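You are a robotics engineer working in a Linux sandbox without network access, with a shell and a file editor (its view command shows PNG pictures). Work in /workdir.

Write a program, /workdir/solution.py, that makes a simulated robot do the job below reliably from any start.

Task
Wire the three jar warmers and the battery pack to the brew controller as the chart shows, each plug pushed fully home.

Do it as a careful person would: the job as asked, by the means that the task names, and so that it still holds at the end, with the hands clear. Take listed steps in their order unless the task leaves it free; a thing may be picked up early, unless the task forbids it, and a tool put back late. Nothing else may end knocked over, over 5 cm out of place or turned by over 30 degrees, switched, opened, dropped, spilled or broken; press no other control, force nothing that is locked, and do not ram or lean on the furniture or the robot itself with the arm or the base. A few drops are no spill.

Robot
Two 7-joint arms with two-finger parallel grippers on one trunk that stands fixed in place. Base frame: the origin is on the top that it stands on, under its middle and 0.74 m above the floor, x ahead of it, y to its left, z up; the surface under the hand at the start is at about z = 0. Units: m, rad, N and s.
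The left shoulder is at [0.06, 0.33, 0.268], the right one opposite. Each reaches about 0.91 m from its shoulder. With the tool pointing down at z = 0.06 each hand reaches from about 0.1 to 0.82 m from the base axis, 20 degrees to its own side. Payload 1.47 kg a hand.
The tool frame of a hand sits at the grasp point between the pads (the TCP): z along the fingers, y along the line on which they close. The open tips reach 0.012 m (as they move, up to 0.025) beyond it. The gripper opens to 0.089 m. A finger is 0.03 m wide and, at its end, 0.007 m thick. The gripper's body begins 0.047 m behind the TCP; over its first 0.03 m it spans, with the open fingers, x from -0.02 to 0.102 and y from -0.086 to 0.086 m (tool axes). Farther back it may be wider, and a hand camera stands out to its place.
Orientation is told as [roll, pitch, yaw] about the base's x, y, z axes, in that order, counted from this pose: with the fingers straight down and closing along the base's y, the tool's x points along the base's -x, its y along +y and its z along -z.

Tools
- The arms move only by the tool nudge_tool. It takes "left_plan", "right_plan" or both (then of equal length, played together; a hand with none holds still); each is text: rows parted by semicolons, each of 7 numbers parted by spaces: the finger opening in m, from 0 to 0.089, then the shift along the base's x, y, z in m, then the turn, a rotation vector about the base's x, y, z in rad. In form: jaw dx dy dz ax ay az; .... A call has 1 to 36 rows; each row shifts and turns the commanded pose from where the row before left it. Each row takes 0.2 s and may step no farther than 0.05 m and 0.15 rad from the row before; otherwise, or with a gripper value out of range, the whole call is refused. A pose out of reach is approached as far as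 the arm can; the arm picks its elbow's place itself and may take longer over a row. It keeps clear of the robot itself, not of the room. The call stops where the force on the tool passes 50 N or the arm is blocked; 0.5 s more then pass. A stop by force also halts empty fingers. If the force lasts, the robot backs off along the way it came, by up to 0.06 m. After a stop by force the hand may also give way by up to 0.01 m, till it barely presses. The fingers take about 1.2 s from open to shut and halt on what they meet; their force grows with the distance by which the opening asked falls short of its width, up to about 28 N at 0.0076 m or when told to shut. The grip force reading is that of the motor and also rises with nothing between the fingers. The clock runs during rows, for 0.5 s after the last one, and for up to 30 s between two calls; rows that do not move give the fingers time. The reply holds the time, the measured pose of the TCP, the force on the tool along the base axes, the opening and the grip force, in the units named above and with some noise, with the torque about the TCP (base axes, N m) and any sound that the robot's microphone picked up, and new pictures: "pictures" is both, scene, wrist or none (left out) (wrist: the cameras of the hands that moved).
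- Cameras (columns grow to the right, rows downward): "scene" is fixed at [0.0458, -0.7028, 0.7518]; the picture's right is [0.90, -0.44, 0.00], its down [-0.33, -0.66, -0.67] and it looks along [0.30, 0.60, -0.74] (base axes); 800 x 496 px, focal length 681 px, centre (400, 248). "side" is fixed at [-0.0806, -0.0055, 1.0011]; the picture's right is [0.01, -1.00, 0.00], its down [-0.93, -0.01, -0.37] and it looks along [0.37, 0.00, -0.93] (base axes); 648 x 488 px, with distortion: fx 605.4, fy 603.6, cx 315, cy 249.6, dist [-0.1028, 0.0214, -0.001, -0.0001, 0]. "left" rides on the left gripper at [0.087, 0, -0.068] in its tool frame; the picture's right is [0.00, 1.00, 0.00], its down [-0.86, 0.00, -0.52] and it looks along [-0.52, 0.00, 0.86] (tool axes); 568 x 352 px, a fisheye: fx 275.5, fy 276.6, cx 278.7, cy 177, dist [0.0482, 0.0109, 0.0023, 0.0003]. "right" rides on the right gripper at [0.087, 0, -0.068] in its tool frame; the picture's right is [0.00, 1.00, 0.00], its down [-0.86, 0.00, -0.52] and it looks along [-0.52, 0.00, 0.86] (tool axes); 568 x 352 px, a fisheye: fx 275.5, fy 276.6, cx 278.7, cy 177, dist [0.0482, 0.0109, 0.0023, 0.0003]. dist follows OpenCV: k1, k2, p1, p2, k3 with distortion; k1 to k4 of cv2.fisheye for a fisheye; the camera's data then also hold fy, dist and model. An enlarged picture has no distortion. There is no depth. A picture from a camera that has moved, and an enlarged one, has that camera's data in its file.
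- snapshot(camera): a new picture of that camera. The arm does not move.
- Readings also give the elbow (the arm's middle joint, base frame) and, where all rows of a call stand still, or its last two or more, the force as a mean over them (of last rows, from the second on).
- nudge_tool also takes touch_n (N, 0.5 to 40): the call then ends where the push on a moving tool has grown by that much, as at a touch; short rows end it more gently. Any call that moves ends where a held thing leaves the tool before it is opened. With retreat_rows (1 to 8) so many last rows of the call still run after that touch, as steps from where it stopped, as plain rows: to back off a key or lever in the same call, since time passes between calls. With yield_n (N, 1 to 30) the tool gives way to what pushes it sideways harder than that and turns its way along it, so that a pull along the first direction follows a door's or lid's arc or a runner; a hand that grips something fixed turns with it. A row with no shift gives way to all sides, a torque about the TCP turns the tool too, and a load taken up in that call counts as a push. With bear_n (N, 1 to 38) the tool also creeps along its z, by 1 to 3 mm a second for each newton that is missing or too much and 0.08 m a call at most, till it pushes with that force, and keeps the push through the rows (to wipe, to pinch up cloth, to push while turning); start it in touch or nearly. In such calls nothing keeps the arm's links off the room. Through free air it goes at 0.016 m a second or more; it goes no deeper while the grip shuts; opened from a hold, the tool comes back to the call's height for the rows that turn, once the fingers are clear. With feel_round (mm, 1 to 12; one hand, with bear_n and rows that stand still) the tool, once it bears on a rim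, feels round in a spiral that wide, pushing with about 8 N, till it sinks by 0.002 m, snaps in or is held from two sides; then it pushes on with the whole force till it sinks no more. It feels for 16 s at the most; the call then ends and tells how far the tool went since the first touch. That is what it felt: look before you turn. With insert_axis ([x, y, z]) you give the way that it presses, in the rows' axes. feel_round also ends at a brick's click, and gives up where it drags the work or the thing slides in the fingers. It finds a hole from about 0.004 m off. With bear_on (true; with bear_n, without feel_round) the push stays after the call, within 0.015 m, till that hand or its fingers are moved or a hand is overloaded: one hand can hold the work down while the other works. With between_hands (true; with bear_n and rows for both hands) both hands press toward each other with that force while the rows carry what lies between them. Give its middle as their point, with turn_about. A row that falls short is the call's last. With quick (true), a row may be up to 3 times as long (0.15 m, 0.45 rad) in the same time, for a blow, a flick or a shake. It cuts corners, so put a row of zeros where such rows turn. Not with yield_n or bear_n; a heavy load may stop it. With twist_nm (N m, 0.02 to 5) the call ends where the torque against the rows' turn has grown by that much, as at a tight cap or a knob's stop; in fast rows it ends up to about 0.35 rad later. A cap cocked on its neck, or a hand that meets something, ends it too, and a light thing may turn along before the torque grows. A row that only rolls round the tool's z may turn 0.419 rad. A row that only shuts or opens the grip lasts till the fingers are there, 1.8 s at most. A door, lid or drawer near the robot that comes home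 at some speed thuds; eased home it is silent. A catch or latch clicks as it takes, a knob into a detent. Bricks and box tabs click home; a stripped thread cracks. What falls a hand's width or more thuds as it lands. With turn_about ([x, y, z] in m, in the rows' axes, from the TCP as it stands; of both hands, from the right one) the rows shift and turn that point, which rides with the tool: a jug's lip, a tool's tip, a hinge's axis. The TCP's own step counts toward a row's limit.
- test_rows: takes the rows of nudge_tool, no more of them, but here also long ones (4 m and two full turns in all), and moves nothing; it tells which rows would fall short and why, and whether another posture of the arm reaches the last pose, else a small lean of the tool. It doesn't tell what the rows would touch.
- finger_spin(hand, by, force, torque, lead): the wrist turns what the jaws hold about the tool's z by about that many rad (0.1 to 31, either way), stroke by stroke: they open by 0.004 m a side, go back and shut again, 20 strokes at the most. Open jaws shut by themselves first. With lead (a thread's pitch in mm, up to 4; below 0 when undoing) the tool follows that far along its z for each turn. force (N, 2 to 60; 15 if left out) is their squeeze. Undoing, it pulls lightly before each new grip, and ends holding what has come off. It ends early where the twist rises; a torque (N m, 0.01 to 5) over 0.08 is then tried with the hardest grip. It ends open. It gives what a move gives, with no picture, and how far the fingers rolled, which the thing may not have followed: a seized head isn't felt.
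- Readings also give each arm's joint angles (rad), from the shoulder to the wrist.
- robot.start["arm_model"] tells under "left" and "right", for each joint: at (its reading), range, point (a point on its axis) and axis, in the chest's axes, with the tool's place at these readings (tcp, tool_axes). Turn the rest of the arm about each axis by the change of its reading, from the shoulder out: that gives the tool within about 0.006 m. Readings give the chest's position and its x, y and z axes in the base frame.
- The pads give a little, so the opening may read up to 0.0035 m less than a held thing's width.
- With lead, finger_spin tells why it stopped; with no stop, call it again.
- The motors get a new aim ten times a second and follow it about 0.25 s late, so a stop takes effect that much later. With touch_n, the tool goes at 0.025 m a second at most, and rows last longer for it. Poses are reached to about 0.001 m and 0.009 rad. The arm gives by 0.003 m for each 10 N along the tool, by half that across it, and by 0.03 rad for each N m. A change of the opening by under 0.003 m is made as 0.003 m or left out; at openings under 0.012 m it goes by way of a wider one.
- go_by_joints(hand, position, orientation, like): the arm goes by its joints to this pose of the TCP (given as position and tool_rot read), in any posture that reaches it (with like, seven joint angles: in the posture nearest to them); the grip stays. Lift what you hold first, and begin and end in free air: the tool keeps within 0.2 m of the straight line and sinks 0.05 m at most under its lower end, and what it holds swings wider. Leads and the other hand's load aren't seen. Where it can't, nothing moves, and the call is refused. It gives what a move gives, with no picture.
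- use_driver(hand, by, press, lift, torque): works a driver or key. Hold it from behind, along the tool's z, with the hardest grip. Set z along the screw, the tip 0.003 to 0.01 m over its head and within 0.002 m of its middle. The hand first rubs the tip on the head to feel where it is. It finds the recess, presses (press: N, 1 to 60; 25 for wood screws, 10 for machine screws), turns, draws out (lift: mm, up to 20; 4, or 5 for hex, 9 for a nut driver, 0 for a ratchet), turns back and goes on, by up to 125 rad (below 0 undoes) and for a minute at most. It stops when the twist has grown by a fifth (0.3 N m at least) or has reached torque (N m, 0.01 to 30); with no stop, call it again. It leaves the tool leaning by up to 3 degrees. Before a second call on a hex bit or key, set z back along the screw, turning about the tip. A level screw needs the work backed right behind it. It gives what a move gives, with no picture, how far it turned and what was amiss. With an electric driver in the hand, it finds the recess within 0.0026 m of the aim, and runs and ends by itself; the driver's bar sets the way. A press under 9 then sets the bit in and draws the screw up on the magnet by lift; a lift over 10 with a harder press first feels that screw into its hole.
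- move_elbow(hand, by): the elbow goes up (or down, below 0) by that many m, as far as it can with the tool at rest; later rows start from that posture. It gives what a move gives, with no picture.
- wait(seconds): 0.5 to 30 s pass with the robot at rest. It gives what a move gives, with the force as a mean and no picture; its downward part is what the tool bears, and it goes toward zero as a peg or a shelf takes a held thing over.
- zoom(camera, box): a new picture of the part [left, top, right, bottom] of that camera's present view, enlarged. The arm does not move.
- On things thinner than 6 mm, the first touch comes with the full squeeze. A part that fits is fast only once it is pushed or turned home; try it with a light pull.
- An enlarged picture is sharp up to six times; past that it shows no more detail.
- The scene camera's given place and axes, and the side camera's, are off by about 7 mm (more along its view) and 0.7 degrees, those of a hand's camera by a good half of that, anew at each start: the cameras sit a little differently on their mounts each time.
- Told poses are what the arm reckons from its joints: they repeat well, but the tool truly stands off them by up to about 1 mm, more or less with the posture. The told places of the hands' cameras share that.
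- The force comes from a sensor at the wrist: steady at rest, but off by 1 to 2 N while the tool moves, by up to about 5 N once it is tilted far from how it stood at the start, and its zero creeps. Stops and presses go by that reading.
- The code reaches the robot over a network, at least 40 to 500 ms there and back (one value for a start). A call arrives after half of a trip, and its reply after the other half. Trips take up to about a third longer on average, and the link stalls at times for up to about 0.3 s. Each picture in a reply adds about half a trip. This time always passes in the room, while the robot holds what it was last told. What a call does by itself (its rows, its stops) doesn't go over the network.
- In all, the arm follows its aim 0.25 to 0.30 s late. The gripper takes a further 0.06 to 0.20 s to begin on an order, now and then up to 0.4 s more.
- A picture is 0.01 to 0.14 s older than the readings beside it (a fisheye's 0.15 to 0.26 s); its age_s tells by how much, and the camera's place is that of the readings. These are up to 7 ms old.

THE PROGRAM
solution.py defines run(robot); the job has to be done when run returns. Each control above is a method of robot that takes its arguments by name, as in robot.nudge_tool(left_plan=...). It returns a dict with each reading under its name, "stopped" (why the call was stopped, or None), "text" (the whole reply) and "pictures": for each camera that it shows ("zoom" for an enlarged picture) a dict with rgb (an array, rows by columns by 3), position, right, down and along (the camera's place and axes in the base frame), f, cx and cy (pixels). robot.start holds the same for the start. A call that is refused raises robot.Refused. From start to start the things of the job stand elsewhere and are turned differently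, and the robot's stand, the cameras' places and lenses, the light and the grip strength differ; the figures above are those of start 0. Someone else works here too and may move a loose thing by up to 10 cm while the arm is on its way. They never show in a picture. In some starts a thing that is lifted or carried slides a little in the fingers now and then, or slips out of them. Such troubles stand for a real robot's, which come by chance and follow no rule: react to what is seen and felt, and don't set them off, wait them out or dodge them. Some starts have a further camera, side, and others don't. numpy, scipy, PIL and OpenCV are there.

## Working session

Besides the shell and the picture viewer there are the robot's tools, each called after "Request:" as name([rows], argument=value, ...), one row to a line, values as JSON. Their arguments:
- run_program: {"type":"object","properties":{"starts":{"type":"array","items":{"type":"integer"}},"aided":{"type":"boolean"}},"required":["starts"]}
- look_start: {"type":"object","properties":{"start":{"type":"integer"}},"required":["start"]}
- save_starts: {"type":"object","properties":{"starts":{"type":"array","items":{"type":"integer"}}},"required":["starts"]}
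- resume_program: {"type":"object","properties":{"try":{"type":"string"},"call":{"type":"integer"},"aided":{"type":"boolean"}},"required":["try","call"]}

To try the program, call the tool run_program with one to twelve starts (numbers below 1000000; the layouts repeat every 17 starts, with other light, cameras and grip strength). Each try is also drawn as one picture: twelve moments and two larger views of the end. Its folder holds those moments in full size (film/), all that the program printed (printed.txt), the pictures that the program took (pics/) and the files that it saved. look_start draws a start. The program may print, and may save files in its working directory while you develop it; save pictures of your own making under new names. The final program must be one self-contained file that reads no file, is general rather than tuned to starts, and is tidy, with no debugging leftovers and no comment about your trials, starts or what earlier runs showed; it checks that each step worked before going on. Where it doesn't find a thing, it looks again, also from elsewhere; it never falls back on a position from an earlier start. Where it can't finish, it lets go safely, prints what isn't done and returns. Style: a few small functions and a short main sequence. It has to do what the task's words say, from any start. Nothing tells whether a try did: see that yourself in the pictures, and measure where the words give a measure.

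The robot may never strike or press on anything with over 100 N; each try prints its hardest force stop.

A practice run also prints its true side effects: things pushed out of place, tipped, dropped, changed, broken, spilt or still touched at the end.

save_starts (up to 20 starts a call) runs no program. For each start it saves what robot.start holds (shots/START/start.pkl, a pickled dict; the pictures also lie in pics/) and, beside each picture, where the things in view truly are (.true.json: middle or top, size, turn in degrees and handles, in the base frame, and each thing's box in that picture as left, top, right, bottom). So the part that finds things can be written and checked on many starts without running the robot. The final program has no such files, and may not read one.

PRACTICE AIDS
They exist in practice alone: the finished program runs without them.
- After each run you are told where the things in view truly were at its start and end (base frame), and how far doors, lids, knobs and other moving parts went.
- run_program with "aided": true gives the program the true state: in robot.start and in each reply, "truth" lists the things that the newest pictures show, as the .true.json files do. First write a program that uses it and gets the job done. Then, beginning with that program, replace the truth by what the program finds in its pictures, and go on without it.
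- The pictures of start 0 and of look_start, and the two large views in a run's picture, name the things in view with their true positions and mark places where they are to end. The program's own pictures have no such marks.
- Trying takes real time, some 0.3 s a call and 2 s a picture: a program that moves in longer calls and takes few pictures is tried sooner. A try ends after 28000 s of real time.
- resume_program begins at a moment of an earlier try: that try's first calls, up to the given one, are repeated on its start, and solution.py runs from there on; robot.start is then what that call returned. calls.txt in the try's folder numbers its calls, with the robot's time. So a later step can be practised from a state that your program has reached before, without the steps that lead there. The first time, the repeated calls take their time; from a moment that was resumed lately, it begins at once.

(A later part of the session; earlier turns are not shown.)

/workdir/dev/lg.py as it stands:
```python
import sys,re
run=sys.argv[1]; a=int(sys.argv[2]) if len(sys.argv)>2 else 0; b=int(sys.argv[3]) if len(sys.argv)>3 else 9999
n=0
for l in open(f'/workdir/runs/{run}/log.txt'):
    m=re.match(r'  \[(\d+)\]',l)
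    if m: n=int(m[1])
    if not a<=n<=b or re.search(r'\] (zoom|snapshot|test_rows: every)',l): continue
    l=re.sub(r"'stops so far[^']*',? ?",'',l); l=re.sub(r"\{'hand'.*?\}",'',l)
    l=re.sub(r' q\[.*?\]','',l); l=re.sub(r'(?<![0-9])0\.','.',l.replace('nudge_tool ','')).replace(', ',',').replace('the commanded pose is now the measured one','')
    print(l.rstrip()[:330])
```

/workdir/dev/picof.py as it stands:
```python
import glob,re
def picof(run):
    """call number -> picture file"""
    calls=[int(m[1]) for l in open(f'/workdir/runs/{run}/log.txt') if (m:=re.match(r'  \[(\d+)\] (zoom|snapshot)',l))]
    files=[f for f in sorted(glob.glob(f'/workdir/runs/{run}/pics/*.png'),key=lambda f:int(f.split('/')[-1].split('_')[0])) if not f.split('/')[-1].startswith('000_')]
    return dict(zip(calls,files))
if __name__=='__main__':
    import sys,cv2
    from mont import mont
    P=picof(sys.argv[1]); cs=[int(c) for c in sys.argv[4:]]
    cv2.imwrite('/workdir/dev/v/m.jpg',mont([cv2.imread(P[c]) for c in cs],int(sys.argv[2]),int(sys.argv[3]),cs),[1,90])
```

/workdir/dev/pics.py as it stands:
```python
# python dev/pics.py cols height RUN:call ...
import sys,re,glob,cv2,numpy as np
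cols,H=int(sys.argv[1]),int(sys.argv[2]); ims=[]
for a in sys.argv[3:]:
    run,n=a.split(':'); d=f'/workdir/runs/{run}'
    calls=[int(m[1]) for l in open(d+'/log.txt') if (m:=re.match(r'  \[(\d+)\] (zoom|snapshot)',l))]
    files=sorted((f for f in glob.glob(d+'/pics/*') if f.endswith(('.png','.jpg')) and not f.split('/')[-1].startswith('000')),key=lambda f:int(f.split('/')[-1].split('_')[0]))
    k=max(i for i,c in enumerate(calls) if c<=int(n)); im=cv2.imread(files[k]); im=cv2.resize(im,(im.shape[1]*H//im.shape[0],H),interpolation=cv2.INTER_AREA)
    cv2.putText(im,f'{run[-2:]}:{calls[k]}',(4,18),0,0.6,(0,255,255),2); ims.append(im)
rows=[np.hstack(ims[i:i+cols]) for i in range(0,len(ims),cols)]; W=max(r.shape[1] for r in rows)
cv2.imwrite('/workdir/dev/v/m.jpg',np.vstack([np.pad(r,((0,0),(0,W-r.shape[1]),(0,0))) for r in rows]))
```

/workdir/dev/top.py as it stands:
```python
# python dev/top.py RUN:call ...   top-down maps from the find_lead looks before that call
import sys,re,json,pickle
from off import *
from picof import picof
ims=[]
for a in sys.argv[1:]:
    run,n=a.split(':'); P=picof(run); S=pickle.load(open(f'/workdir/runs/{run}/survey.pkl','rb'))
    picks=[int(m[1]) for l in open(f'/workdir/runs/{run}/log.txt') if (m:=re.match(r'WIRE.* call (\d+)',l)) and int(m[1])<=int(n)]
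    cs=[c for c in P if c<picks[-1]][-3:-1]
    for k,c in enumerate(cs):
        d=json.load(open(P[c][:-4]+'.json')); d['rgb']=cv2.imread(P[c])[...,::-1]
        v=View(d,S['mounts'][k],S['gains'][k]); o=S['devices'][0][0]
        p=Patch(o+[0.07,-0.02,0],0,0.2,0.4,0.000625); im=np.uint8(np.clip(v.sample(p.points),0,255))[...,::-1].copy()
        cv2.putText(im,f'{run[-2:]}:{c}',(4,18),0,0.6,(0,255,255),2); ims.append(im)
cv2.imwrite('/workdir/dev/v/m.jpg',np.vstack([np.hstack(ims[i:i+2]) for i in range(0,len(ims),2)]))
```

View /workdir/dev/v/m.jpg

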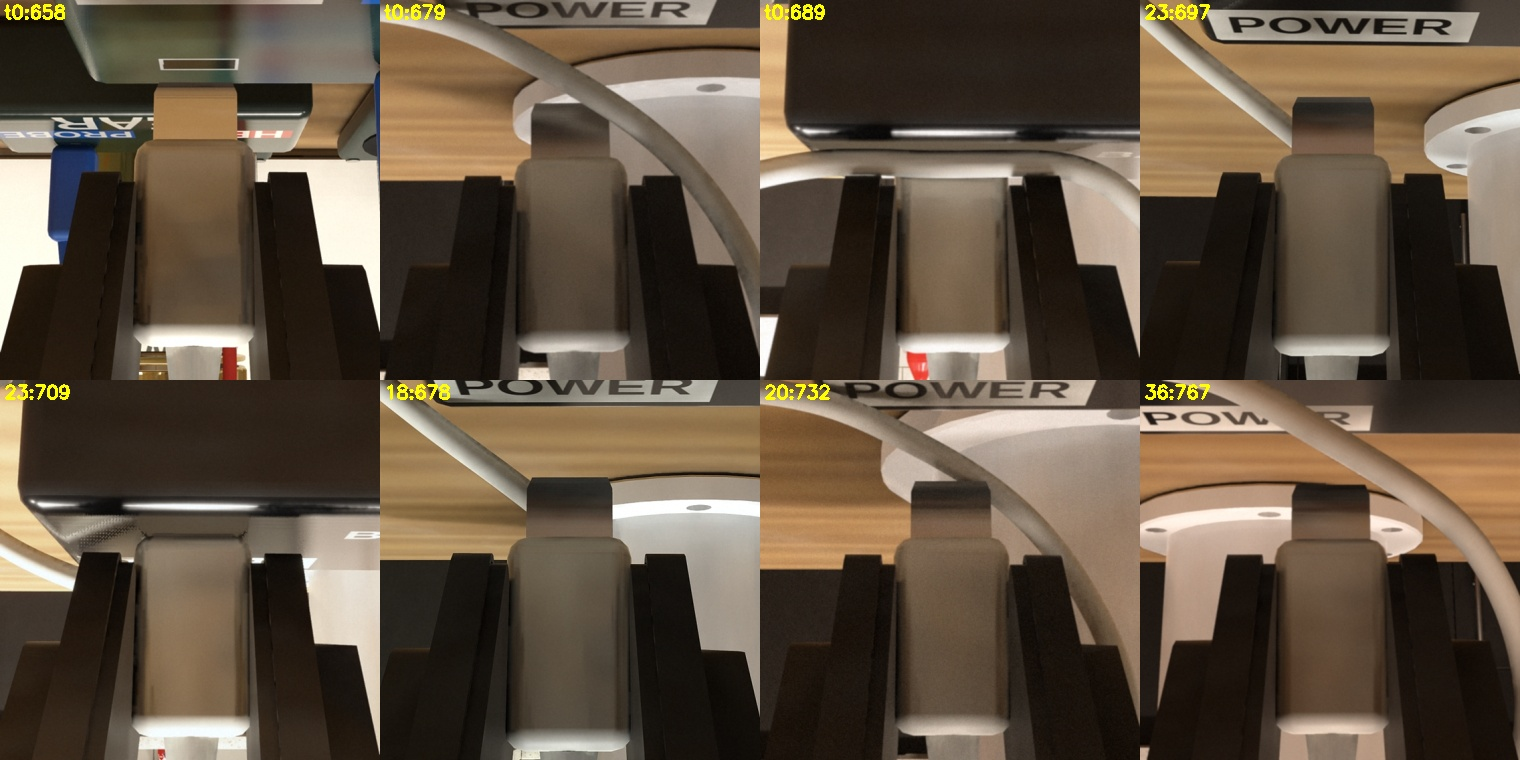

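```bash
cd /workdir; for d in runs/026*; do echo == $d; grep -B3 "heard: pop\|heard: thud" $d/log.txt | grep "GRIP\|heard: pop\|heard: thud" | sed -E 's/ q\[[^]]*\]//; s/truth.*//' | cut -c1-170; done; grep -c "heard: pop" runs/024*/log.txt; sed -n '/^def carry/,/^def /p' old/src_ctx6/j_plug.py
```

```text
== runs/026_start0
GRIP pressed right white call 689 width 0.0168 
  [692] t=1808.5 nudge_tool R p[0.2564, -0.2883, 0.2599] r[-0.007, -0.81, -3.133] f[-3.4, -2.6, -0.5] w0.0228/0.0  ['heard: pop, thud']
== runs/026_start18
GRIP pressed right white call 690 width 0.0168 
  [693] t=1580.2 nudge_tool R p[0.3489, -0.2897, 0.2604] r[0.005, -0.728, -3.107] f[0.0, 0.1, -0.3] w0.0229/0.0  ['heard: pop']
== runs/026_start20
GRIP pressed right white call 744 width 0.0168 
  [747] t=1926.3 nudge_tool R p[0.2015, -0.2887, 0.2601] r[0.0, -0.73, 3.133] f[-0.9, -1.0, -0.1] w0.0229/0.0  ['heard: pop']
== runs/026_start22
GRIP jammed right white call 705 width 0.0167 
  [706] t=1650.6 nudge_tool R p[0.2722, -0.2888, 0.1016] r[-0.037, -0.758, -3.11] f[-0.4, -0.5, -1.1] w0.0167/27.5  ['heard: pop']
GRIP pressed right white call 721 width 0.0167 
  [724] t=1697.1 nudge_tool R p[0.25, -0.2903, 0.2601] r[-0.017, -0.726, -3.098] f[-0.6, -0.5, -0.8] w0.0228/0.0  ['heard: pop']
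== runs/026_start23
GRIP pressed right white call 709 width 0.0168 
  [712] t=1572.0 nudge_tool R p[0.2516, -0.2375, 0.2595] r[0.007, -0.777, -3.122] f[0.2, -0.6, -2.7] w0.0227/0.2  ['heard: pop']
== runs/026_start24
GRIP jammed left red call 476 width 0.0127 
  [477] t=1136.4 nudge_tool L p[0.2999, -0.0273, 0.0981] r[0.003, -0.731, 0.004] f[0.2, 0.2, 0.2] w0.0127/27.6  ['heard: pop']
GRIP jammed left red call 495 width 0.0127 
  [497] t=1175.7 nudge_tool L p[0.2813, -0.0409, 0.2361] r[-0.002, -0.733, 0.011] f[0.4, 0.1, 0.1] w0.0127/28.2 R p[0.3637, -0.0293, 0.4707] r[0.005, 1.049, -1.567] f[0.9
GRIP pressed right white call 911 width 0.0168 
  [913] t=2179.7 nudge_tool R p[0.2239, -0.2894, 0.1153] r[-0.064, -0.793, -3.09] f[-1.0, 0.7, 0.0] w0.0228/0.0  ['heard: pop']
== runs/026_start26
GRIP jammed right blue call 406 width 0.0128 
  [407] t=876.2 nudge_tool R p[0.2062, -0.1094, 0.1003] r[0.002, -0.726, -0.169] f[0.0, -0.8, -0.2] w0.0128/27.8  ['heard: pop']
GRIP pressed right white call 768 width 0.0168 
  [771] t=1696.3 nudge_tool R p[0.2029, -0.2882, 0.2604] r[-0.005, -0.728, -3.129] f[0.5, -0.7, -0.2] w0.0229/0.1  ['heard: pop']
== runs/026_start28
GRIP pressed right white call 699 width 0.0167 
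  [702] t=1622.3 nudge_tool R p[0.2988, -0.337, 0.2598] r[-0.012, -0.754, -3.128] f[0.0, 0.5, 0.2] w0.0227/0.0  ['heard: pop']
== runs/026_start31
  [344] t=813.2 nudge_tool L p[0.2458, 0.1192, 0.3121] r[0.042, -0.391, 3.063] f[-0.3, -0.5, 0.0] w0.0179/0.0  ['heard: thud, thud', 'stopped in row 30 (right hand): the 
== runs/026_start33
GRIP pressed right white call 785 width 0.0168 
  [788] t=1747.3 nudge_tool R p[0.2523, -0.2891, 0.2605] r[-0.051, -0.752, -3.107] f[-0.2, 0.4, -0.3] w0.0227/0.1  ['heard: pop']
== runs/026_start36
GRIP pressed right white call 777 width 0.0168 
  [780] t=1856.5 nudge_tool R p[0.3012, -0.3376, 0.2614] r[0.01, -0.763, 3.129] f[0.2, -0.5, 0.3] w0.0227/0.0  ['heard: pop, thud']
== runs/026_start38
GRIP jammed left red call 582 width 0.013 
  [583] t=1329.9 nudge_tool L p[0.2978, -0.0275, 0.0944] r[0.014, -0.785, 0.002] f[1.3, -0.6, 0.1] w0.013/28.1  ['heard: pop']
GRIP jammed left red call 696 width 0.013 
  [697] t=1535.0 nudge_tool L p[0.297, -0.0274, 0.0948] r[0.0, -0.739, 0.013] f[1.0, -0.7, -0.1] w0.013/27.6  ['heard: pop']
GRIP jammed left red call 734 width 0.013 
  [735] t=1597.9 nudge_tool L p[0.2976, -0.0278, 0.0961] r[0.003, -0.73, 0.007] f[1.2, -0.8, 0.1] w0.013/27.6  ['heard: pop']
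GRIP jammed left red call 827 width 0.013 
  [828] t=1772.4 nudge_tool L p[0.2986, -0.029, 0.0966] r[0.0, -0.73, 0.014] f[1.2, -0.8, -0.1] w0.013/28.0  ['heard: pop']
GRIP jammed left red call 861 width 0.013 
  [862] t=1830.0 nudge_tool L p[0.2985, -0.0276, 0.0963] r[0.002, -0.735, 0.002] f[1.3, -0.7, 0.2] w0.013/27.8  ['heard: pop']
GRIP jammed left red call 877 width 0.013 
  [878] t=1857.6 nudge_tool L p[0.2991, -0.0278, 0.0962] r[-0.007, -0.724, 0.009] f[1.3, -0.7, 0.0] w0.013/27.5  ['heard: pop']
GRIP jammed left red call 916 width 0.013 
  [917] t=1941.6 nudge_tool L p[0.3001, -0.0284, 0.0966] r[0.004, -0.729, 0.005] f[1.4, -0.8, -0.2] w0.013/27.9  ['heard: pop']
GRIP pressed right white call 1122 width 0.0169 
  [1125] t=2399.1 nudge_tool R p[0.2027, -0.2882, 0.2604] r[0.011, -0.761, 3.138] f[-0.8, -0.8, 0.8] w0.0227/0.0  ['heard: pop, thud']
runs/024_start0/log.txt:1
runs/024_start18/log.txt:1
runs/024_start20/log.txt:1
runs/024_start22/log.txt:1
runs/024_start23/log.txt:1
runs/024_start24/log.txt:2
runs/024_start26/log.txt:1
runs/024_start28/log.txt:2
runs/024_start31/log.txt:1
runs/024_start33/log.txt:2
runs/024_start36/log.txt:0
runs/024_start38/log.txt:1
def carry(step):
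    """Bring a plug over its socket; if the other hand holds the other end, it keeps the cord above."""
    hand, holder, swing = step.hand, step.hand.other, min(abs(step.yaw), 0.5)
    if holder.held:
        above = step.socket + [0.05, (0.04 + 0.02 * swing) * holder.side, -0.075 - 0.015 * swing]
        for height in (0.18, 0.025):
            move([(hand, *over_socket(step, height), None), (holder, *holding(holder, above + UP * height), None)], seconds=3)
    else:
        hand.go(*over_socket(step, 0.11), seconds=4)
        hand.go(*over_socket(step, 0.025), seconds=2)


def unplug(hand, held, position, angles):
```

```bash
cd /workdir; python dev/lg.py 026_start38 360 378 | cut -c1-260; python dev/lg.py 026_start38 598 606 | cut -c1-260;  python dev/lg.py 026_start24 474 480 | cut -c1-260; python dev/lg.py 026_start24 660 690 | cut -c1-260; python dev/lg.py 026_start24 868 876 | cut -c1-260
```

```text
  [360] t=826.4 L p[.2701,.0409,.3427] r[.001,-.417,-.593] f[1.3,-.2,-.1] w.0889/.1
CATCH left blue call 361 fit 1.00 front [ .3559 -.0002  .2418] way [ .1342 -.2103 -.9684] truth ([1.9,-.7,-1.4],(86.0,14))
ANGLES [-.3144 -.8533  .1751]
  [362] t=833.1 L p[.298,.0004,.2718] r[-.307,-.85,.164] f[1.6,-.5,-.7] w.0454/.0
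  [363] t=835.0 L p[.3399,.0066,.2708] r[-.32,-.854,.181] f[1.5,-.4,-.6] w.0454/.0
  [364] t=836.7 L p[.3397,.0065,.2708] r[-.32,-.854,.181] f[1.6,-.4,-.5] w.013/27.8
GRIP caught left blue call 365 width .013 truth ([.9,-.1,-.8],(86.0,14))
  [366] t=840.9 L p[.2749,-.1897,.2414] r[.0,-.737,.007] f[1.6,-.3,-.2] w.013/27.5 R p[.365,-.1912,.4711] r[.009,1.047,-1.564] f[2.0,3.9,2.0] w.013/28.2
  [367] t=844.0 L p[.2752,-.1894,.0996] r[.0,-.73,.011] f[1.5,-.5,-.1] w.013/27.8 R p[.365,-.1911,.3231] r[.009,1.049,-1.564] f[2.2,4.0,2.4] w.013/28.0  ['left hand out of reach,approached as far as the arm can: row 12 (row 12: the arm would meet the other arm
TROUBLE the left hand fell short of its goal (None) 367
  [369] t=847.0 L p[.2747,-.1892,.1494] r[.0,-.73,.011] f[1.6,-.4,-.2] w.013/28.0
  [370] t=850.6 L p[.2749,-.1892,.2416] r[.0,-.73,.009] f[1.5,-.5,-.2] w.013/27.8 R p[.3646,-.1912,.4708] r[-.002,1.054,-1.573] f[2.4,4.2,1.8] w.013/28.2
  [371] t=853.8 L p[.2748,-.1898,.0976] r[.0,-.73,.011] f[1.5,-.5,.0] w.013/27.7 R p[.3648,-.1914,.3233] r[-.002,1.056,-1.574] f[2.2,3.9,2.2] w.013/27.9  ['left hand out of reach,approached as far as the arm can: row 12 (row 12: the arm would meet the other ar
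TROUBLE the left hand fell short of its goal (None) 371
  [373] t=856.7 L p[.2751,-.1892,.148] r[.0,-.73,.011] f[1.5,-.4,-.3] w.013/28.0
  [374] t=860.4 L p[.275,-.1892,.2415] r[.0,-.73,.011] f[1.5,-.4,-.4] w.013/27.9 R p[.3648,-.1913,.4708] r[.005,1.047,-1.566] f[2.0,4.1,1.8] w.013/28.1
  [375] t=863.7 L p[.2754,-.1897,.0955] r[.002,-.73,.002] f[1.6,-.4,-.2] w.013/27.4 R p[.3651,-.191,.3177] r[.004,1.047,-1.567] f[2.4,3.9,2.3] w.013/27.9  ['left hand out of reach,approached as far as the arm can: row 13 (row 13: the arm would meet the other a
GRIP hover left blue call 376 width .013 truth ([.6,-.4,-1.0],(90.0,1)) ('front-socket',[.4,-.2,34.7])
  [377] t=869.7 L p[.2753,-.1898,.0959] r[.002,-.73,.002] f[1.4,-.5,-.1] w.013/27.9 {'touch_n': 7}
  level [-.0267 -.0002  .0351] [-.2 -.1  .1]
  [378] t=870.6 L p[.2753,-.1899,.0988] r[.002,-.73,.002] f[1.4,-.5,-.2] w.013/27.8
  [598] t=1355.8 L p[.2994,-.0279,.061] r[-.007,-.752,.014] f[-1.2,2.3,30.4] w.013/28.1
  pushed [-.0013  .      .0001] [-2.6  2.9 30. ] False
  [599] t=1357.1 L p[.3001,-.0281,.0619] r[.002,-.731,.007] f[5.1,-1.3,.5] w.013/27.8 {'touch_n': 40}
  eased [-.0006 -.0002  .001 ] [ 3.7 -.7  .1] .899999999999998
GRIP jammed left red call 600 width .013 truth ([1.9,-.0,1.6],(91.0,0)) ('front-socket',[-.6,-.1,1.0])
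  [601] t=1360.1 L p[.2982,-.0277,.0967] r[.003,-.724,.007] f[1.4,-.3,.3] w.013/28.0
  [602] t=1363.6 L p[.2767,-.0165,.2101] r[-.011,-.672,-.012] f[1.9,-.4,.4] w.013/27.7 R p[.3635,-.03,.4672] r[-.004,1.049,-1.573] f[2.5,3.7,2.0] w.013/27.9  ['stopped in row 15 (left hand): the force on the tool passed its limit at 58 N (the readings are from
TROUBLE the left hand fell short of its goal (stopped in row 15 (left hand): the force on the tool passed its limit at 58 N (the readings are from after the stop); ) 602
  [604] t=1367.6 L p[.274,-.028,.2366] r[-.003,-.728,.009] f[1.5,-.5,.2] w.013/28.2 R p[.3636,-.0299,.4712] r[-.004,1.049,-1.573] f[2.4,3.7,1.7] w.013/28.2
  [605] t=1371.3 L p[.2737,-.0287,.0822] r[-.003,-.728,.009] f[1.5,-.5,.5] w.013/28.2 R p[.3632,-.0299,.3158] r[-.004,1.049,-1.573] f[2.5,3.8,1.8] w.013/27.4
GRIP hover left red call 606 width .013 truth ([2.4,-.3,1.4],(91.0,0)) ('front-socket',[-.1,-.9,21.3])
  [474] t=1131.8 L p[.3,-.0283,.062] r[-.01,-.747,.019] f[-2.2,3.3,28.2] w.0127/28.0  ['heard: snap']
  pushed [-.0011 -.0008  .0012] [-2.4  2.8 27.4] True
  [475] t=1133.1 L p[.3002,-.0282,.063] r[.0,-.733,.005] f[.4,-.5,.4] w.0127/27.8 {'touch_n': 40}
  eased [-.0009 -.0007  .0022] [ .2 -1.  -.4] 1.0000000000000009
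GRIP jammed left red call 476 width .0127 truth ([1.8,.1,-.5],(91.0,0)) ('front-socket',[-.8,-.8,2.3])
  [477] t=1136.4 L p[.2999,-.0273,.0981] r[.003,-.731,.004] f[.2,.2,.2] w.0127/27.6  ['heard: pop']
  [478] t=1140.7 L p[.2803,-.0154,.2005] r[.084,-.665,-.019] f[1.0,.2,.6] w.0127/27.9 R p[.3637,-.0295,.4707] r[.005,1.051,-1.566] f[.9,2.1,2.2] w.0127/28.0  ['stopped in row 15 (left hand): the arm was blocked; ']
TROUBLE the left hand fell short of its goal (stopped in row 15 (left hand): the arm was blocked; ) 478
  [480] t=1144.9 L p[.2741,-.0282,.2361] r[.002,-.731,.004] f[.5,.1,.3] w.0127/27.8 R p[.3637,-.0295,.4707] r[.005,1.051,-1.566] f[.9,2.1,2.4] w.0127/28.3
  [660] t=1519.9 L p[.305,-.0066,.2825] r[-.346,-.731,.562] f[.2,.0,-.2] w.0444/.1
  [661] t=1521.9 L p[.3394,.0148,.2815] r[-.346,-.738,.564] f[.0,.1,.1] w.0444/.1
  [662] t=1523.5 L p[.3392,.0146,.2815] r[-.346,-.738,.564] f[-.3,-.1,-.2] w.0132/27.9
GRIP caught left blue call 663 width .0132 truth ([1.4,.3,-1.1],(110.0,14))
  [664] t=1527.8 L p[.2755,-.1887,.2414] r[-.007,-.726,.016] f[.0,.1,-.1] w.0132/27.9 R p[.3657,-.1899,.4701] r[.002,1.053,-1.571] f[.7,2.4,2.3] w.0127/27.8
  [665] t=1531.0 L p[.2752,-.1896,.1034] r[.0,-.733,.004] f[.2,.3,.1] w.0132/28.0 R p[.3657,-.1907,.3236] r[-.009,1.044,-1.578] f[.6,2.1,2.3] w.0127/28.1  ['left hand out of reach,approached as far as the arm can: row 12 (row 12: the arm would meet the other a
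TROUBLE the left hand fell short of its goal (None) 665
  [667] t=1534.2 L p[.2746,-.1897,.1536] r[.0,-.733,.004] f[.1,.0,-.3] w.0132/27.2
  [668] t=1538.0 L p[.2759,-.1898,.2421] r[.0,-.733,.004] f[.0,.2,-.3] w.0132/28.1 R p[.3655,-.1908,.4707] r[.002,1.053,-1.571] f[.7,2.2,2.1] w.0127/28.0
  [669] t=1541.2 L p[.2761,-.1899,.1017] r[.003,-.728,.009] f[-.1,.0,.1] w.0132/28.3 R p[.3657,-.1908,.3229] r[.002,1.054,-1.571] f[.8,2.1,2.3] w.0127/27.9  ['left hand out of reach,approached as far as the arm can: row 12 (row 12: the arm would meet the other
TROUBLE the left hand fell short of its goal (None) 669
  [671] t=1544.5 L p[.276,-.1899,.1519] r[.003,-.728,.009] f[.0,.1,-.2] w.0132/28.1
  [672] t=1548.3 L p[.2752,-.189,.2417] r[.003,-.728,.009] f[.0,-.2,-.5] w.0132/27.9 R p[.3653,-.1907,.4709] r[.002,1.053,-1.571] f[.7,2.3,2.4] w.0127/27.8
  [673] t=1551.5 L p[.2753,-.19,.1013] r[-.004,-.731,.007] f[.2,-.1,.0] w.0132/27.7 R p[.3656,-.1911,.3225] r[-.008,1.044,-1.578] f[.8,2.3,2.4] w.0127/27.7  ['left hand out of reach,approached as far as the arm can: row 12 (row 12: the arm would meet the other
TROUBLE the left hand fell short of its goal (None) 673
  [675] t=1554.8 L p[.2748,-.1902,.1512] r[-.004,-.731,.007] f[.1,.1,.0] w.0132/27.4
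  [676] t=1558.6 L p[.2759,-.1891,.2418] r[-.004,-.731,.007] f[.2,.0,-.3] w.0132/28.6 R p[.3655,-.1903,.4707] r[.003,1.053,-1.564] f[.8,2.4,2.0] w.0127/28.6
  [677] t=1561.8 L p[.2755,-.1895,.1034] r[.009,-.728,.002] f[.0,.0,.2] w.0132/27.7 R p[.3656,-.1906,.3233] r[.004,1.054,-1.569] f[.7,2.3,2.4] w.0127/27.6  ['left hand out of reach,approached as far as the arm can: row 12 (row 12: the arm would meet the other 
TROUBLE the left hand fell short of its goal (None) 677
TROUBLE2 the lead has to be taken up anew 678
  [680] t=1563.8 L p[.2753,-.1896,.1036] r[.009,-.728,.002] f[.1,-.3,.0] w.0187/.0
  [681] t=1565.9 L p[.2754,-.1889,.1536] r[.009,-.726,.001] f[.3,-.1,-.5] w.0187/.0
  [682] t=1568.9 L p[.2552,-.0896,.2594] r[.009,-.728,.002] f[.4,-.4,-.3] w.0187/.0
  [683] t=1576.3 L p[.3298,.3997,.3606] r[.002,.0,1.574] f[-.2,.1,-.2] w.0187/.0
  [684] t=1577.5 go_by_joints L p[.3306,.3999,.3605] r[.002,.0,1.573] f[-.3,.1,-.3] w.0187/.1
  [685] t=1582.5 R p[.3405,-.396,.4002] r[.0,.298,-1.575] f[-.3,.9,.6] w.0127/28.5
  [686] t=1585.3 R p[.3406,-.3957,.2499] r[-.002,.298,-1.573] f[-.2,.7,.9] w.0127/28.2
  [687] t=1589.1 R p[.3406,-.3166,.0594] r[.0,.3,-1.573] f[-.4,.6,1.0] w.0127/28.0
  [688] t=1590.9 R p[.3413,-.3162,.0355] r[.0,.298,-1.571] f[.1,.6,.9] w.0127/27.6 {'touch_n': 6}
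  [689] t=1592.3 R p[.3409,-.316,.0351] r[.0,.3,-1.571] f[-.1,.7,1.1] w.0187/.1
  [690] t=1594.3 R p[.3413,-.3159,.0857] r[.0,.298,-1.573] f[-.2,.5,.9] w.0187/.0
  [868] t=2068.7 L p[.1995,-.1517,.0654] r[-.037,-.88,.035] f[.8,-1.4,.6] w.0173/28.1 {'touch_n': 40}
  eased [-.007   .      .0007] [ .2 -1.   .8] .3999999999999976
GRIP jammed left white call 869 width .0173 truth None ('front-socket',[-2.2,-.7,3.0])
  [870] t=2071.9 L p[.1984,-.1511,.1003] r[-.035,-.881,.031] f[.2,-.6,-.3] w.0168/27.7
  [871] t=2075.7 L p[.1872,-.165,.2407] r[-.002,-.735,.009] f[.4,-.2,-.3] w.0168/27.8 R p[.2699,-.1536,.4748] r[-.004,1.054,-1.575] f[.7,2.3,2.2] w.0168/28.0
  [872] t=2078.6 L p[.1875,-.1653,.149] r[-.003,-.728,.012] f[.1,-.3,.2] w.0168/28.2 R p[.2694,-.1538,.3672] r[.002,1.047,-1.569] f[.7,2.3,2.6] w.0168/27.4  ['left hand out of reach,approached as far as the arm can: row 9 (row 9: the arm would meet the other a
TROUBLE the left hand fell short of its goal (None) 872
  [874] t=2081.9 L p[.1874,-.1653,.1993] r[-.003,-.728,.012] f[.3,-.4,-.1] w.0168/27.8
  [875] t=2085.7 L p[.1789,-.1529,.2408] r[.007,-.726,.003] f[.6,-.5,-.3] w.0168/28.2 R p[.2685,-.1538,.4738] r[.002,1.047,-1.569] f[.8,2.2,2.4] w.0168/28.2
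  [876] t=2089.5 L p[.1798,-.1522,.0856] r[.002,-.731,.004] f[.2,-.4,.2] w.0168/27.8 R p[.2701,-.1538,.3203] r[-.005,1.056,-1.574] f[.9,2.1,2.4] w.0168/27.3
```

```bash
cd /workdir; python dev/pics.py 4 380 026_start38:570 026_start38:582 026_start38:586 026_start38:600 026_start24:463 026_start24:476 026_start24:482 026_start24:574; cp dev/v/m.jpg dev/v/m2.jpg; grep WIRE runs/026_start{38,24}/log.txt; python dev/top.py 026_start38:570 026_start24:463
```

```text
runs/026_start38/log.txt:WIRE red lead 2 [('right', 0, 0), ('left', -20, 0)] picker right call 39
runs/026_start38/log.txt:WIRE red lead 3 [('left', 0, 0), ('right', 20, 0)] picker left call 133
runs/026_start38/log.txt:WIRE blue lead 1 [('left', 0, 0), ('right', 10, 0)] picker left call 231
runs/026_start38/log.txt:WIRE blue lead 3 [('left', 0, 0), ('right', -10, 0)] picker left call 327
runs/026_start38/log.txt:WIRE blue lead 2 [('right', 0, 0), ('left', 0, 0)] picker right call 436
runs/026_start38/log.txt:WIRE red lead 1 [('left', 0, 0), ('right', -10, 0)] picker left call 529
runs/026_start38/log.txt:WIRE power lead [('left', 0, 0), ('right', -180, 0)] picker right call 1045
runs/026_start24/log.txt:WIRE red lead 2 [('right', 0, 0), ('left', -20, 0)] picker right call 39
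runs/026_start24/log.txt:WIRE red lead 3 [('left', 0, 0), ('right', 20, 0)] picker left call 135
runs/026_start24/log.txt:WIRE blue lead 1 [('left', 0, 0), ('right', 10, 0)] picker left call 232
runs/026_start24/log.txt:WIRE blue lead 2 [('right', 0, 0), ('left', 0, 0)] picker right call 327
runs/026_start24/log.txt:WIRE red lead 1 [('left', 0, 0), ('right', -10, 0)] picker left call 422
runs/026_start24/log.txt:WIRE blue lead 3 [('left', 0, 0), ('right', -10, 0)] picker left call 625
runs/026_start24/log.txt:WIRE blue lead 3 [('right', -10, 0), ('left', 0, 0)] picker right call 708
runs/026_start24/log.txt:WIRE power lead [('left', 0, 0), ('right', -180, 0)] picker right call 808
```

View /workdir/dev/v/m2.jpg

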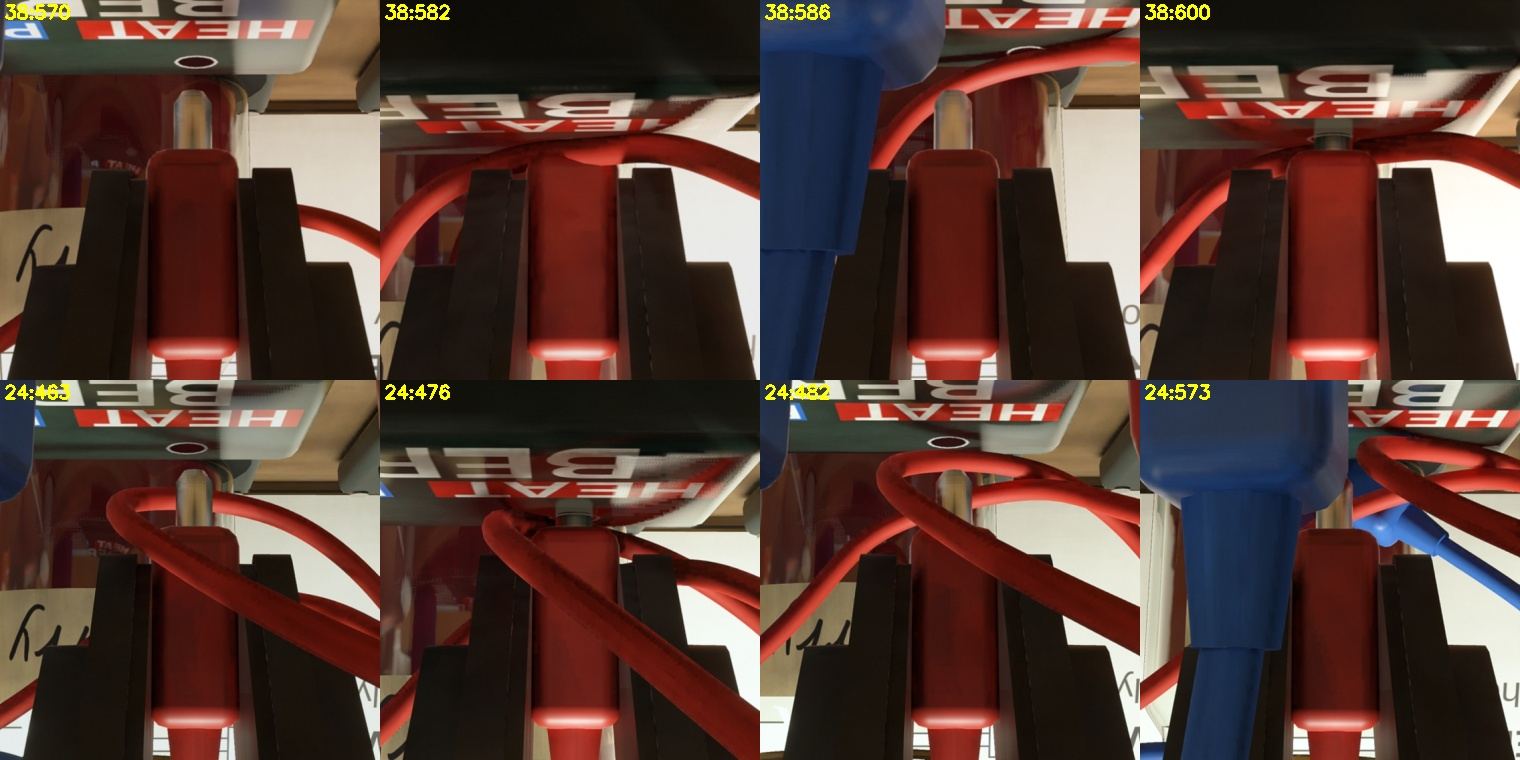

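View /workdir/dev/v/m.jpg

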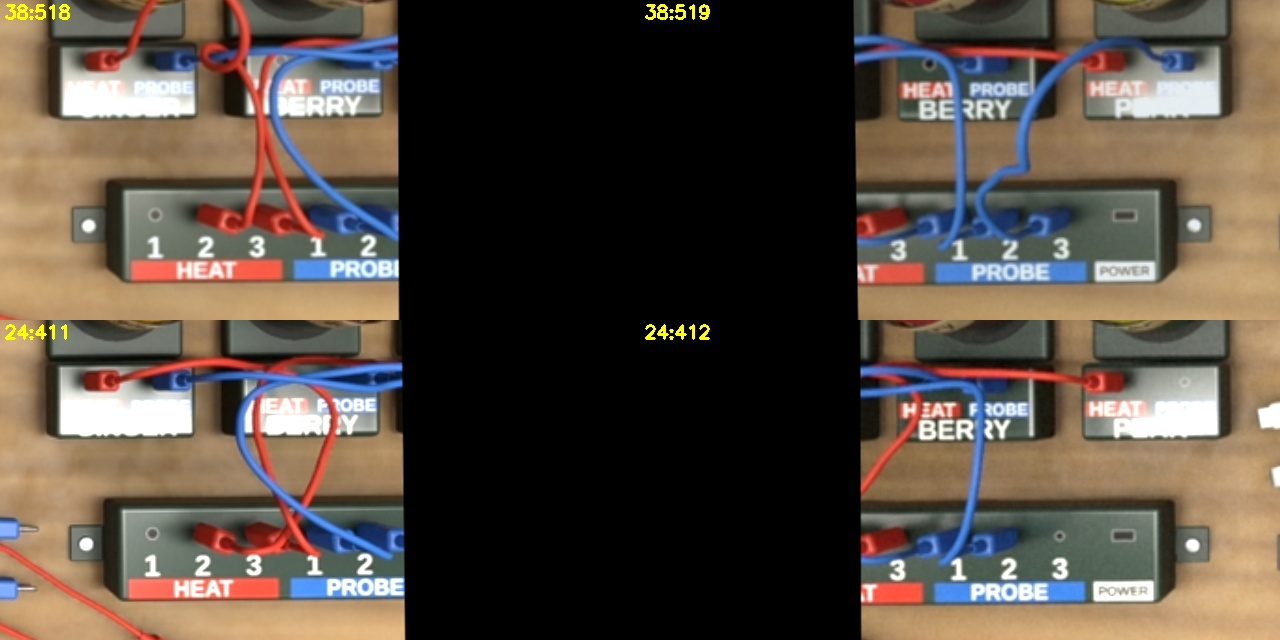

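```bash
cd /workdir; python dev/lg.py 026_start31 190 232 | cut -c1-200 | grep -v "^  pushed"; python dev/lg.py 026_start31 336 350 | cut -c1-330; python dev/pics.py 4 380 026_start31:196 026_start31:210 026_start31:230 026_start31:273 026_start31:315 026_start31:338 026_start31:340 026_start28:680
```

```text
  [190] t=471.9 L p[.3762,.0744,.515] r[-.01,.623,3.131] f[.1,-.7,-.8] w.012/28.2 R p[.2994,-.0749,.324] r[.003,-.264,-.005] f[.2,.1,.3] w.0173/28.5 {'touch_n': 12}
  [191] t=478.5 L p[.3299,.1532,.419] r[.003,.203,-1.567] f[.4,-.7,-.3] w.012/27.4 R p[.2874,-.1068,.4198] r[-.005,.201,.0] f[-.2,-.2,-.2] w.0173/27.9 {'touch_n': 12}
  [192] t=483.9 L p[.3297,.1087,.3251] r[.003,-.265,-1.569] f[.0,-.3,-.4] w.012/27.8 R p[.2984,-.0442,.5148] r[.002,.624,-.789] f[-.7,-.5,-.7] w.0168/28.4 {'touch_n': 12}
  [193] t=488.9 L p[.3302,.0133,.2826] r[-.007,-.731,-1.568] f[-.1,-.1,-.2] w.012/27.5 R p[.3303,.0408,.565] r[-.004,1.054,-1.576] f[-.5,-.5,-.5] w.0168/28.3 {'touch_n': 12}
  [194] t=493.9 L p[.1923,-.238,.2397] r[.002,-.731,-1.567] f[.0,-.5,-.8] w.012/28.1 R p[.2704,-.2628,.4673] r[.003,1.047,-1.562] f[-.5,-.1,-.3] w.0168/28.0
  [195] t=497.9 L p[.193,-.2383,.0854] r[.001,-.731,-1.577] f[-.2,-.4,-.9] w.012/28.5 R p[.2696,-.2624,.3124] r[.002,1.049,-1.571] f[-.6,-.2,-.3] w.0168/27.8
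GRIP hover left white call 196 width .012 truth None ('front-socket',[.2,-.7,21.0])
  [197] t=501.8 L p[.1932,-.2382,.0753] r[.002,-.735,-1.568] f[-.2,-.2,1.0] w.012/28.0 {'touch_n': 7} ["stopped in row 14 (left hand): the force on the tool changed by as much as was asked; the comman
  level [-.0266 -.0005  .0109] [.  .2 1.9]
  [198] t=502.8 L p[.1935,-.2382,.0784] r[.003,-.735,-1.569] f[.0,-.6,-.5] w.012/27.9
  [199] t=505.2 L p[.2191,-.2379,.0782] r[.002,-.726,-1.569] f[-.2,-.3,-.6] w.012/27.9
  [200] t=507.7 L p[.2189,-.2379,.0739] r[-.003,-.731,-1.571] f[-.4,-.4,.7] w.012/27.3 {'touch_n': 7} ["stopped in row 9 (left hand): the force on the tool changed by as much as was asked; the command
  touched [-.0009 -.0002  .0095] [-.2  .   1.6]
  [201] t=525.1 L p[.2171,-.2352,.0692] r[.047,-.779,-1.599] f[.3,4.1,11.1] w.012/27.9 {'bear_n': 15,'feel_round': 5,'insert_axis': [0,0,-1]} ['the left tool went since the first touch: [-.0018,.0026,
  felt [-.0027  .0025  .0048] [ .5  4.5 12. ] False
  [202] t=526.3 L p[.2171,-.2351,.0691] r[.049,-.782,-1.599] f[.4,3.8,14.3] w.012/28.0
  [203] t=527.5 L p[.2171,-.2348,.069] r[.049,-.787,-1.602] f[-1.1,4.1,18.3] w.012/27.9
  [204] t=528.7 L p[.2172,-.2349,.0687] r[.052,-.791,-1.604] f[.0,3.2,20.5] w.012/27.6
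  [205] t=529.9 L p[.2172,-.2349,.0687] r[.054,-.792,-1.604] f[-1.0,2.3,23.5] w.012/27.0
  [206] t=531.1 L p[.2171,-.2348,.0686] r[.056,-.796,-1.608] f[.0,1.8,26.3] w.012/27.4
  [207] t=532.3 L p[.2171,-.2348,.0685] r[.057,-.798,-1.607] f[.4,.2,27.5] w.012/28.4
  [208] t=533.5 L p[.2172,-.2348,.0685] r[.057,-.799,-1.607] f[-.7,1.3,29.4] w.012/28.0
  [209] t=534.9 L p[.2172,-.2354,.0684] r[.047,-.782,-1.599] f[.6,1.9,10.5] w.012/28.5 {'touch_n': 40}
  eased [-.0026  .0023  .004 ] [ .8  2.3 11.4] -.10000000000000286
GRIP jammed left white call 210 width .012 truth None ('front-socket',[-1.5,.6,4.7])
  [211] t=538.1 L p[.2157,-.2345,.0975] r[.038,-.771,-1.594] f[-.5,-.4,-.5] w.012/27.5
  [212] t=541.9 L p[.1997,-.2514,.2403] r[.009,-.733,-1.576] f[-.2,-.2,-.3] w.012/27.6 R p[.2699,-.2624,.467] r[.002,1.049,-1.571] f[-.6,-.2,-.5] w.0168/28.2
  [213] t=545.7 L p[.1996,-.2498,.0861] r[-.008,-.729,-1.564] f[-.2,-.1,-.7] w.012/27.8 R p[.2694,-.2623,.3117] r[-.001,1.051,-1.571] f[-.5,-.3,-.2] w.0168/28.1
GRIP hover left white call 214 width .012 truth None ('front-socket',[-.4,.9,21.7])
  [215] t=549.8 L p[.1985,-.2489,.075] r[.004,-.73,-1.571] f[.2,-.2,.5] w.012/27.6 {'touch_n': 7} ["stopped in row 15 (left hand): the force on the tool changed by as much as was asked; the commanded 
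  level [-.0213 -.0112  .0106] [ .4 -.1  1.2]
  [216] t=550.8 L p[.1986,-.249,.0779] r[.004,-.728,-1.571] f[-.2,-.5,-.6] w.012/27.9
  [217] t=553.2 L p[.2169,-.2359,.0779] r[.004,-.728,-1.573] f[.1,-.4,-.3] w.012/27.8
  [218] t=555.8 L p[.2185,-.2366,.0721] r[.0,-.74,-1.568] f[1.1,-2.9,-.3] w.012/27.2 {'touch_n': 7} ["stopped in row 10 (left hand): the force on the tool changed by as much as was asked; the commande
  touched [-.0013  .0011  .0077] [ 1.3 -2.8  .4]
  [219] t=557.1 L p[.2185,-.2368,.0722] r[.004,-.733,-1.576] f[1.0,.1,4.4] w.012/27.7
  [220] t=558.3 L p[.2186,-.237,.0716] r[.002,-.735,-1.577] f[.0,1.8,7.1] w.012/28.2
  [221] t=559.5 L p[.2188,-.2369,.0711] r[.003,-.738,-1.578] f[-.3,1.7,9.8] w.012/28.1
  [222] t=560.7 L p[.2187,-.2368,.0707] r[.005,-.744,-1.581] f[-.5,1.9,13.4] w.012/28.2
  [223] t=561.9 L p[.2185,-.2364,.0689] r[.007,-.743,-1.581] f[-.6,2.5,13.9] w.012/28.2
  [224] t=563.1 L p[.2184,-.2366,.068] r[.007,-.745,-1.58] f[-.8,1.4,16.4] w.012/27.7
  [225] t=564.4 L p[.2184,-.2365,.0679] r[.007,-.747,-1.58] f[.1,3.3,19.9] w.012/28.0
  [226] t=565.6 L p[.2183,-.2365,.0679] r[.009,-.747,-1.58] f[.0,2.0,22.9] w.012/27.7
  [227] t=566.8 L p[.2184,-.2365,.0678] r[.009,-.751,-1.58] f[-.8,1.8,25.5] w.012/28.0
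  [228] t=568.0 L p[.2183,-.2365,.0677] r[.011,-.754,-1.581] f[-.4,3.4,28.8] w.012/27.8
  [229] t=569.6 L p[.2185,-.2371,.0678] r[.0,-.737,-1.571] f[3.7,-7.3,-3.4] w.012/27.8 {'touch_n': 40}
  eased [-.0013  .0006  .0034] [ 3.9 -7.2 -2.7] .10000000000000286
GRIP jammed left white call 230 width .012 truth None ('front-socket',[-1.3,.3,3.5])
  [231] t=572.8 L p[.2168,-.2356,.1041] r[-.005,-.729,-1.571] f[.0,-.5,-.8] w.012/27.8
  [232] t=576.5 L p[.1999,-.2248,.2403] r[-.002,-.73,-1.564] f[.4,-.4,-.1] w.012/27.4 R p[.2697,-.2624,.4666] r[.0,1.051,-1.571] f[-.5,-.3,-.6] w.0168/27.8
  [336] t=794.8 L p[.2158,-.2323,.0672] r[.114,-.852,-1.649] f[-.3,.0,35.2] w.012/27.8
  pushed [-.004   .0054  .0028] [-.5  .3 35.6] False
  [337] t=796.6 L p[.2164,-.2338,.0678] r[.087,-.818,-1.627] f[.9,-6.6,-1.7] w.012/27.4 {'touch_n': 40}
  eased [-.0034  .0039  .0034] [ .7 -6.3 -1.3] .6000000000000033
GRIP jammed left white call 338 width .012 truth None ('front-socket',[-1.4,1.0,4.7])
  [339] t=799.8 L p[.2155,-.2319,.1026] r[.087,-.81,-1.627] f[.1,-.2,-.2] w.012/28.3
TROUBLE a plug would not go home 339
  [341] t=801.4 L p[.2155,-.2319,.1025] r[.085,-.81,-1.625] f[-.2,-.2,-.2] w.0179/.4
  [342] t=803.4 L p[.2161,-.2317,.1522] r[.085,-.81,-1.625] f[-.3,-.8,-.7] w.0179/.1
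  [343] t=806.6 L p[.1562,-.1811,.2599] r[.089,-.812,-1.628] f[-.2,-.1,-.7] w.0179/.5
  [344] t=813.2 L p[.2458,.1192,.3121] r[.042,-.391,3.063] f[-.3,-.5,.0] w.0179/.0  ['heard: thud,thud','stopped in row 30 (right hand): the held thing left the tool; ']
a plug slipped out of the right hand
  [345] t=814.9 R p[.2697,-.2625,.3122] r[.0,1.051,-1.569] f[-.3,-.3,-.3] w.0368/.1
  [346] t=817.3 R p[.2698,-.3148,.3413] r[.0,1.051,-1.571] f[-.6,-.4,-.2] w.0368/.1
  [347] t=820.3 R p[.2496,-.3144,.3421] r[.0,1.051,-1.569] f[-.4,-.5,-.3] w.0368/.0
  [348] t=824.4 R p[.3298,-.4003,.3596] r[-.002,.003,-1.567] f[-.1,-.1,-.2] w.0368/.0
  [349] t=825.4 go_by_joints R p[.3297,-.4003,.3595] r[-.002,.003,-1.567] f[-.2,-.3,-.1] w.0368/.1
Traceback (most recent call last):
  File "solution.py",line 1321,in run
    try: return _run(_Log(robot))
                ~~~~^^^^^^^^^^^^^
  File "solution.py",line 1255,in run
    done = wire_up(room,wires)
  File "solution.py",line 1237,in wire_up
    done |= {lay_wire(room,ranking(done))}
             ~~~~~~~~^^^^^^^^^^^^^^^^^^^^^
  File "solution.py",line 1187,in lay_wire
    connect(room,steps)
    ~~~~~~~^^^^^^^^^^^^^
  File "solution.py",line 1145,in connect
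    get_ready(steps)
    ~~~~~~~~~^^^^^^^
  File "solution.py",line 1113,in get_ready
    catch(lower.hand,lower.quarters)
    ~~~~~^^^^^^^^^^^^^^^^^^^^^^^^^^^^
  File "solution.py",line 960,in catch
    holder,colour = catcher.other,catcher.other.held.colour
                                    ^^^^^^^^^^^^^^^^^^^^^^^^^
AttributeError: 'NoneType' object has no attribute 'colour'
```

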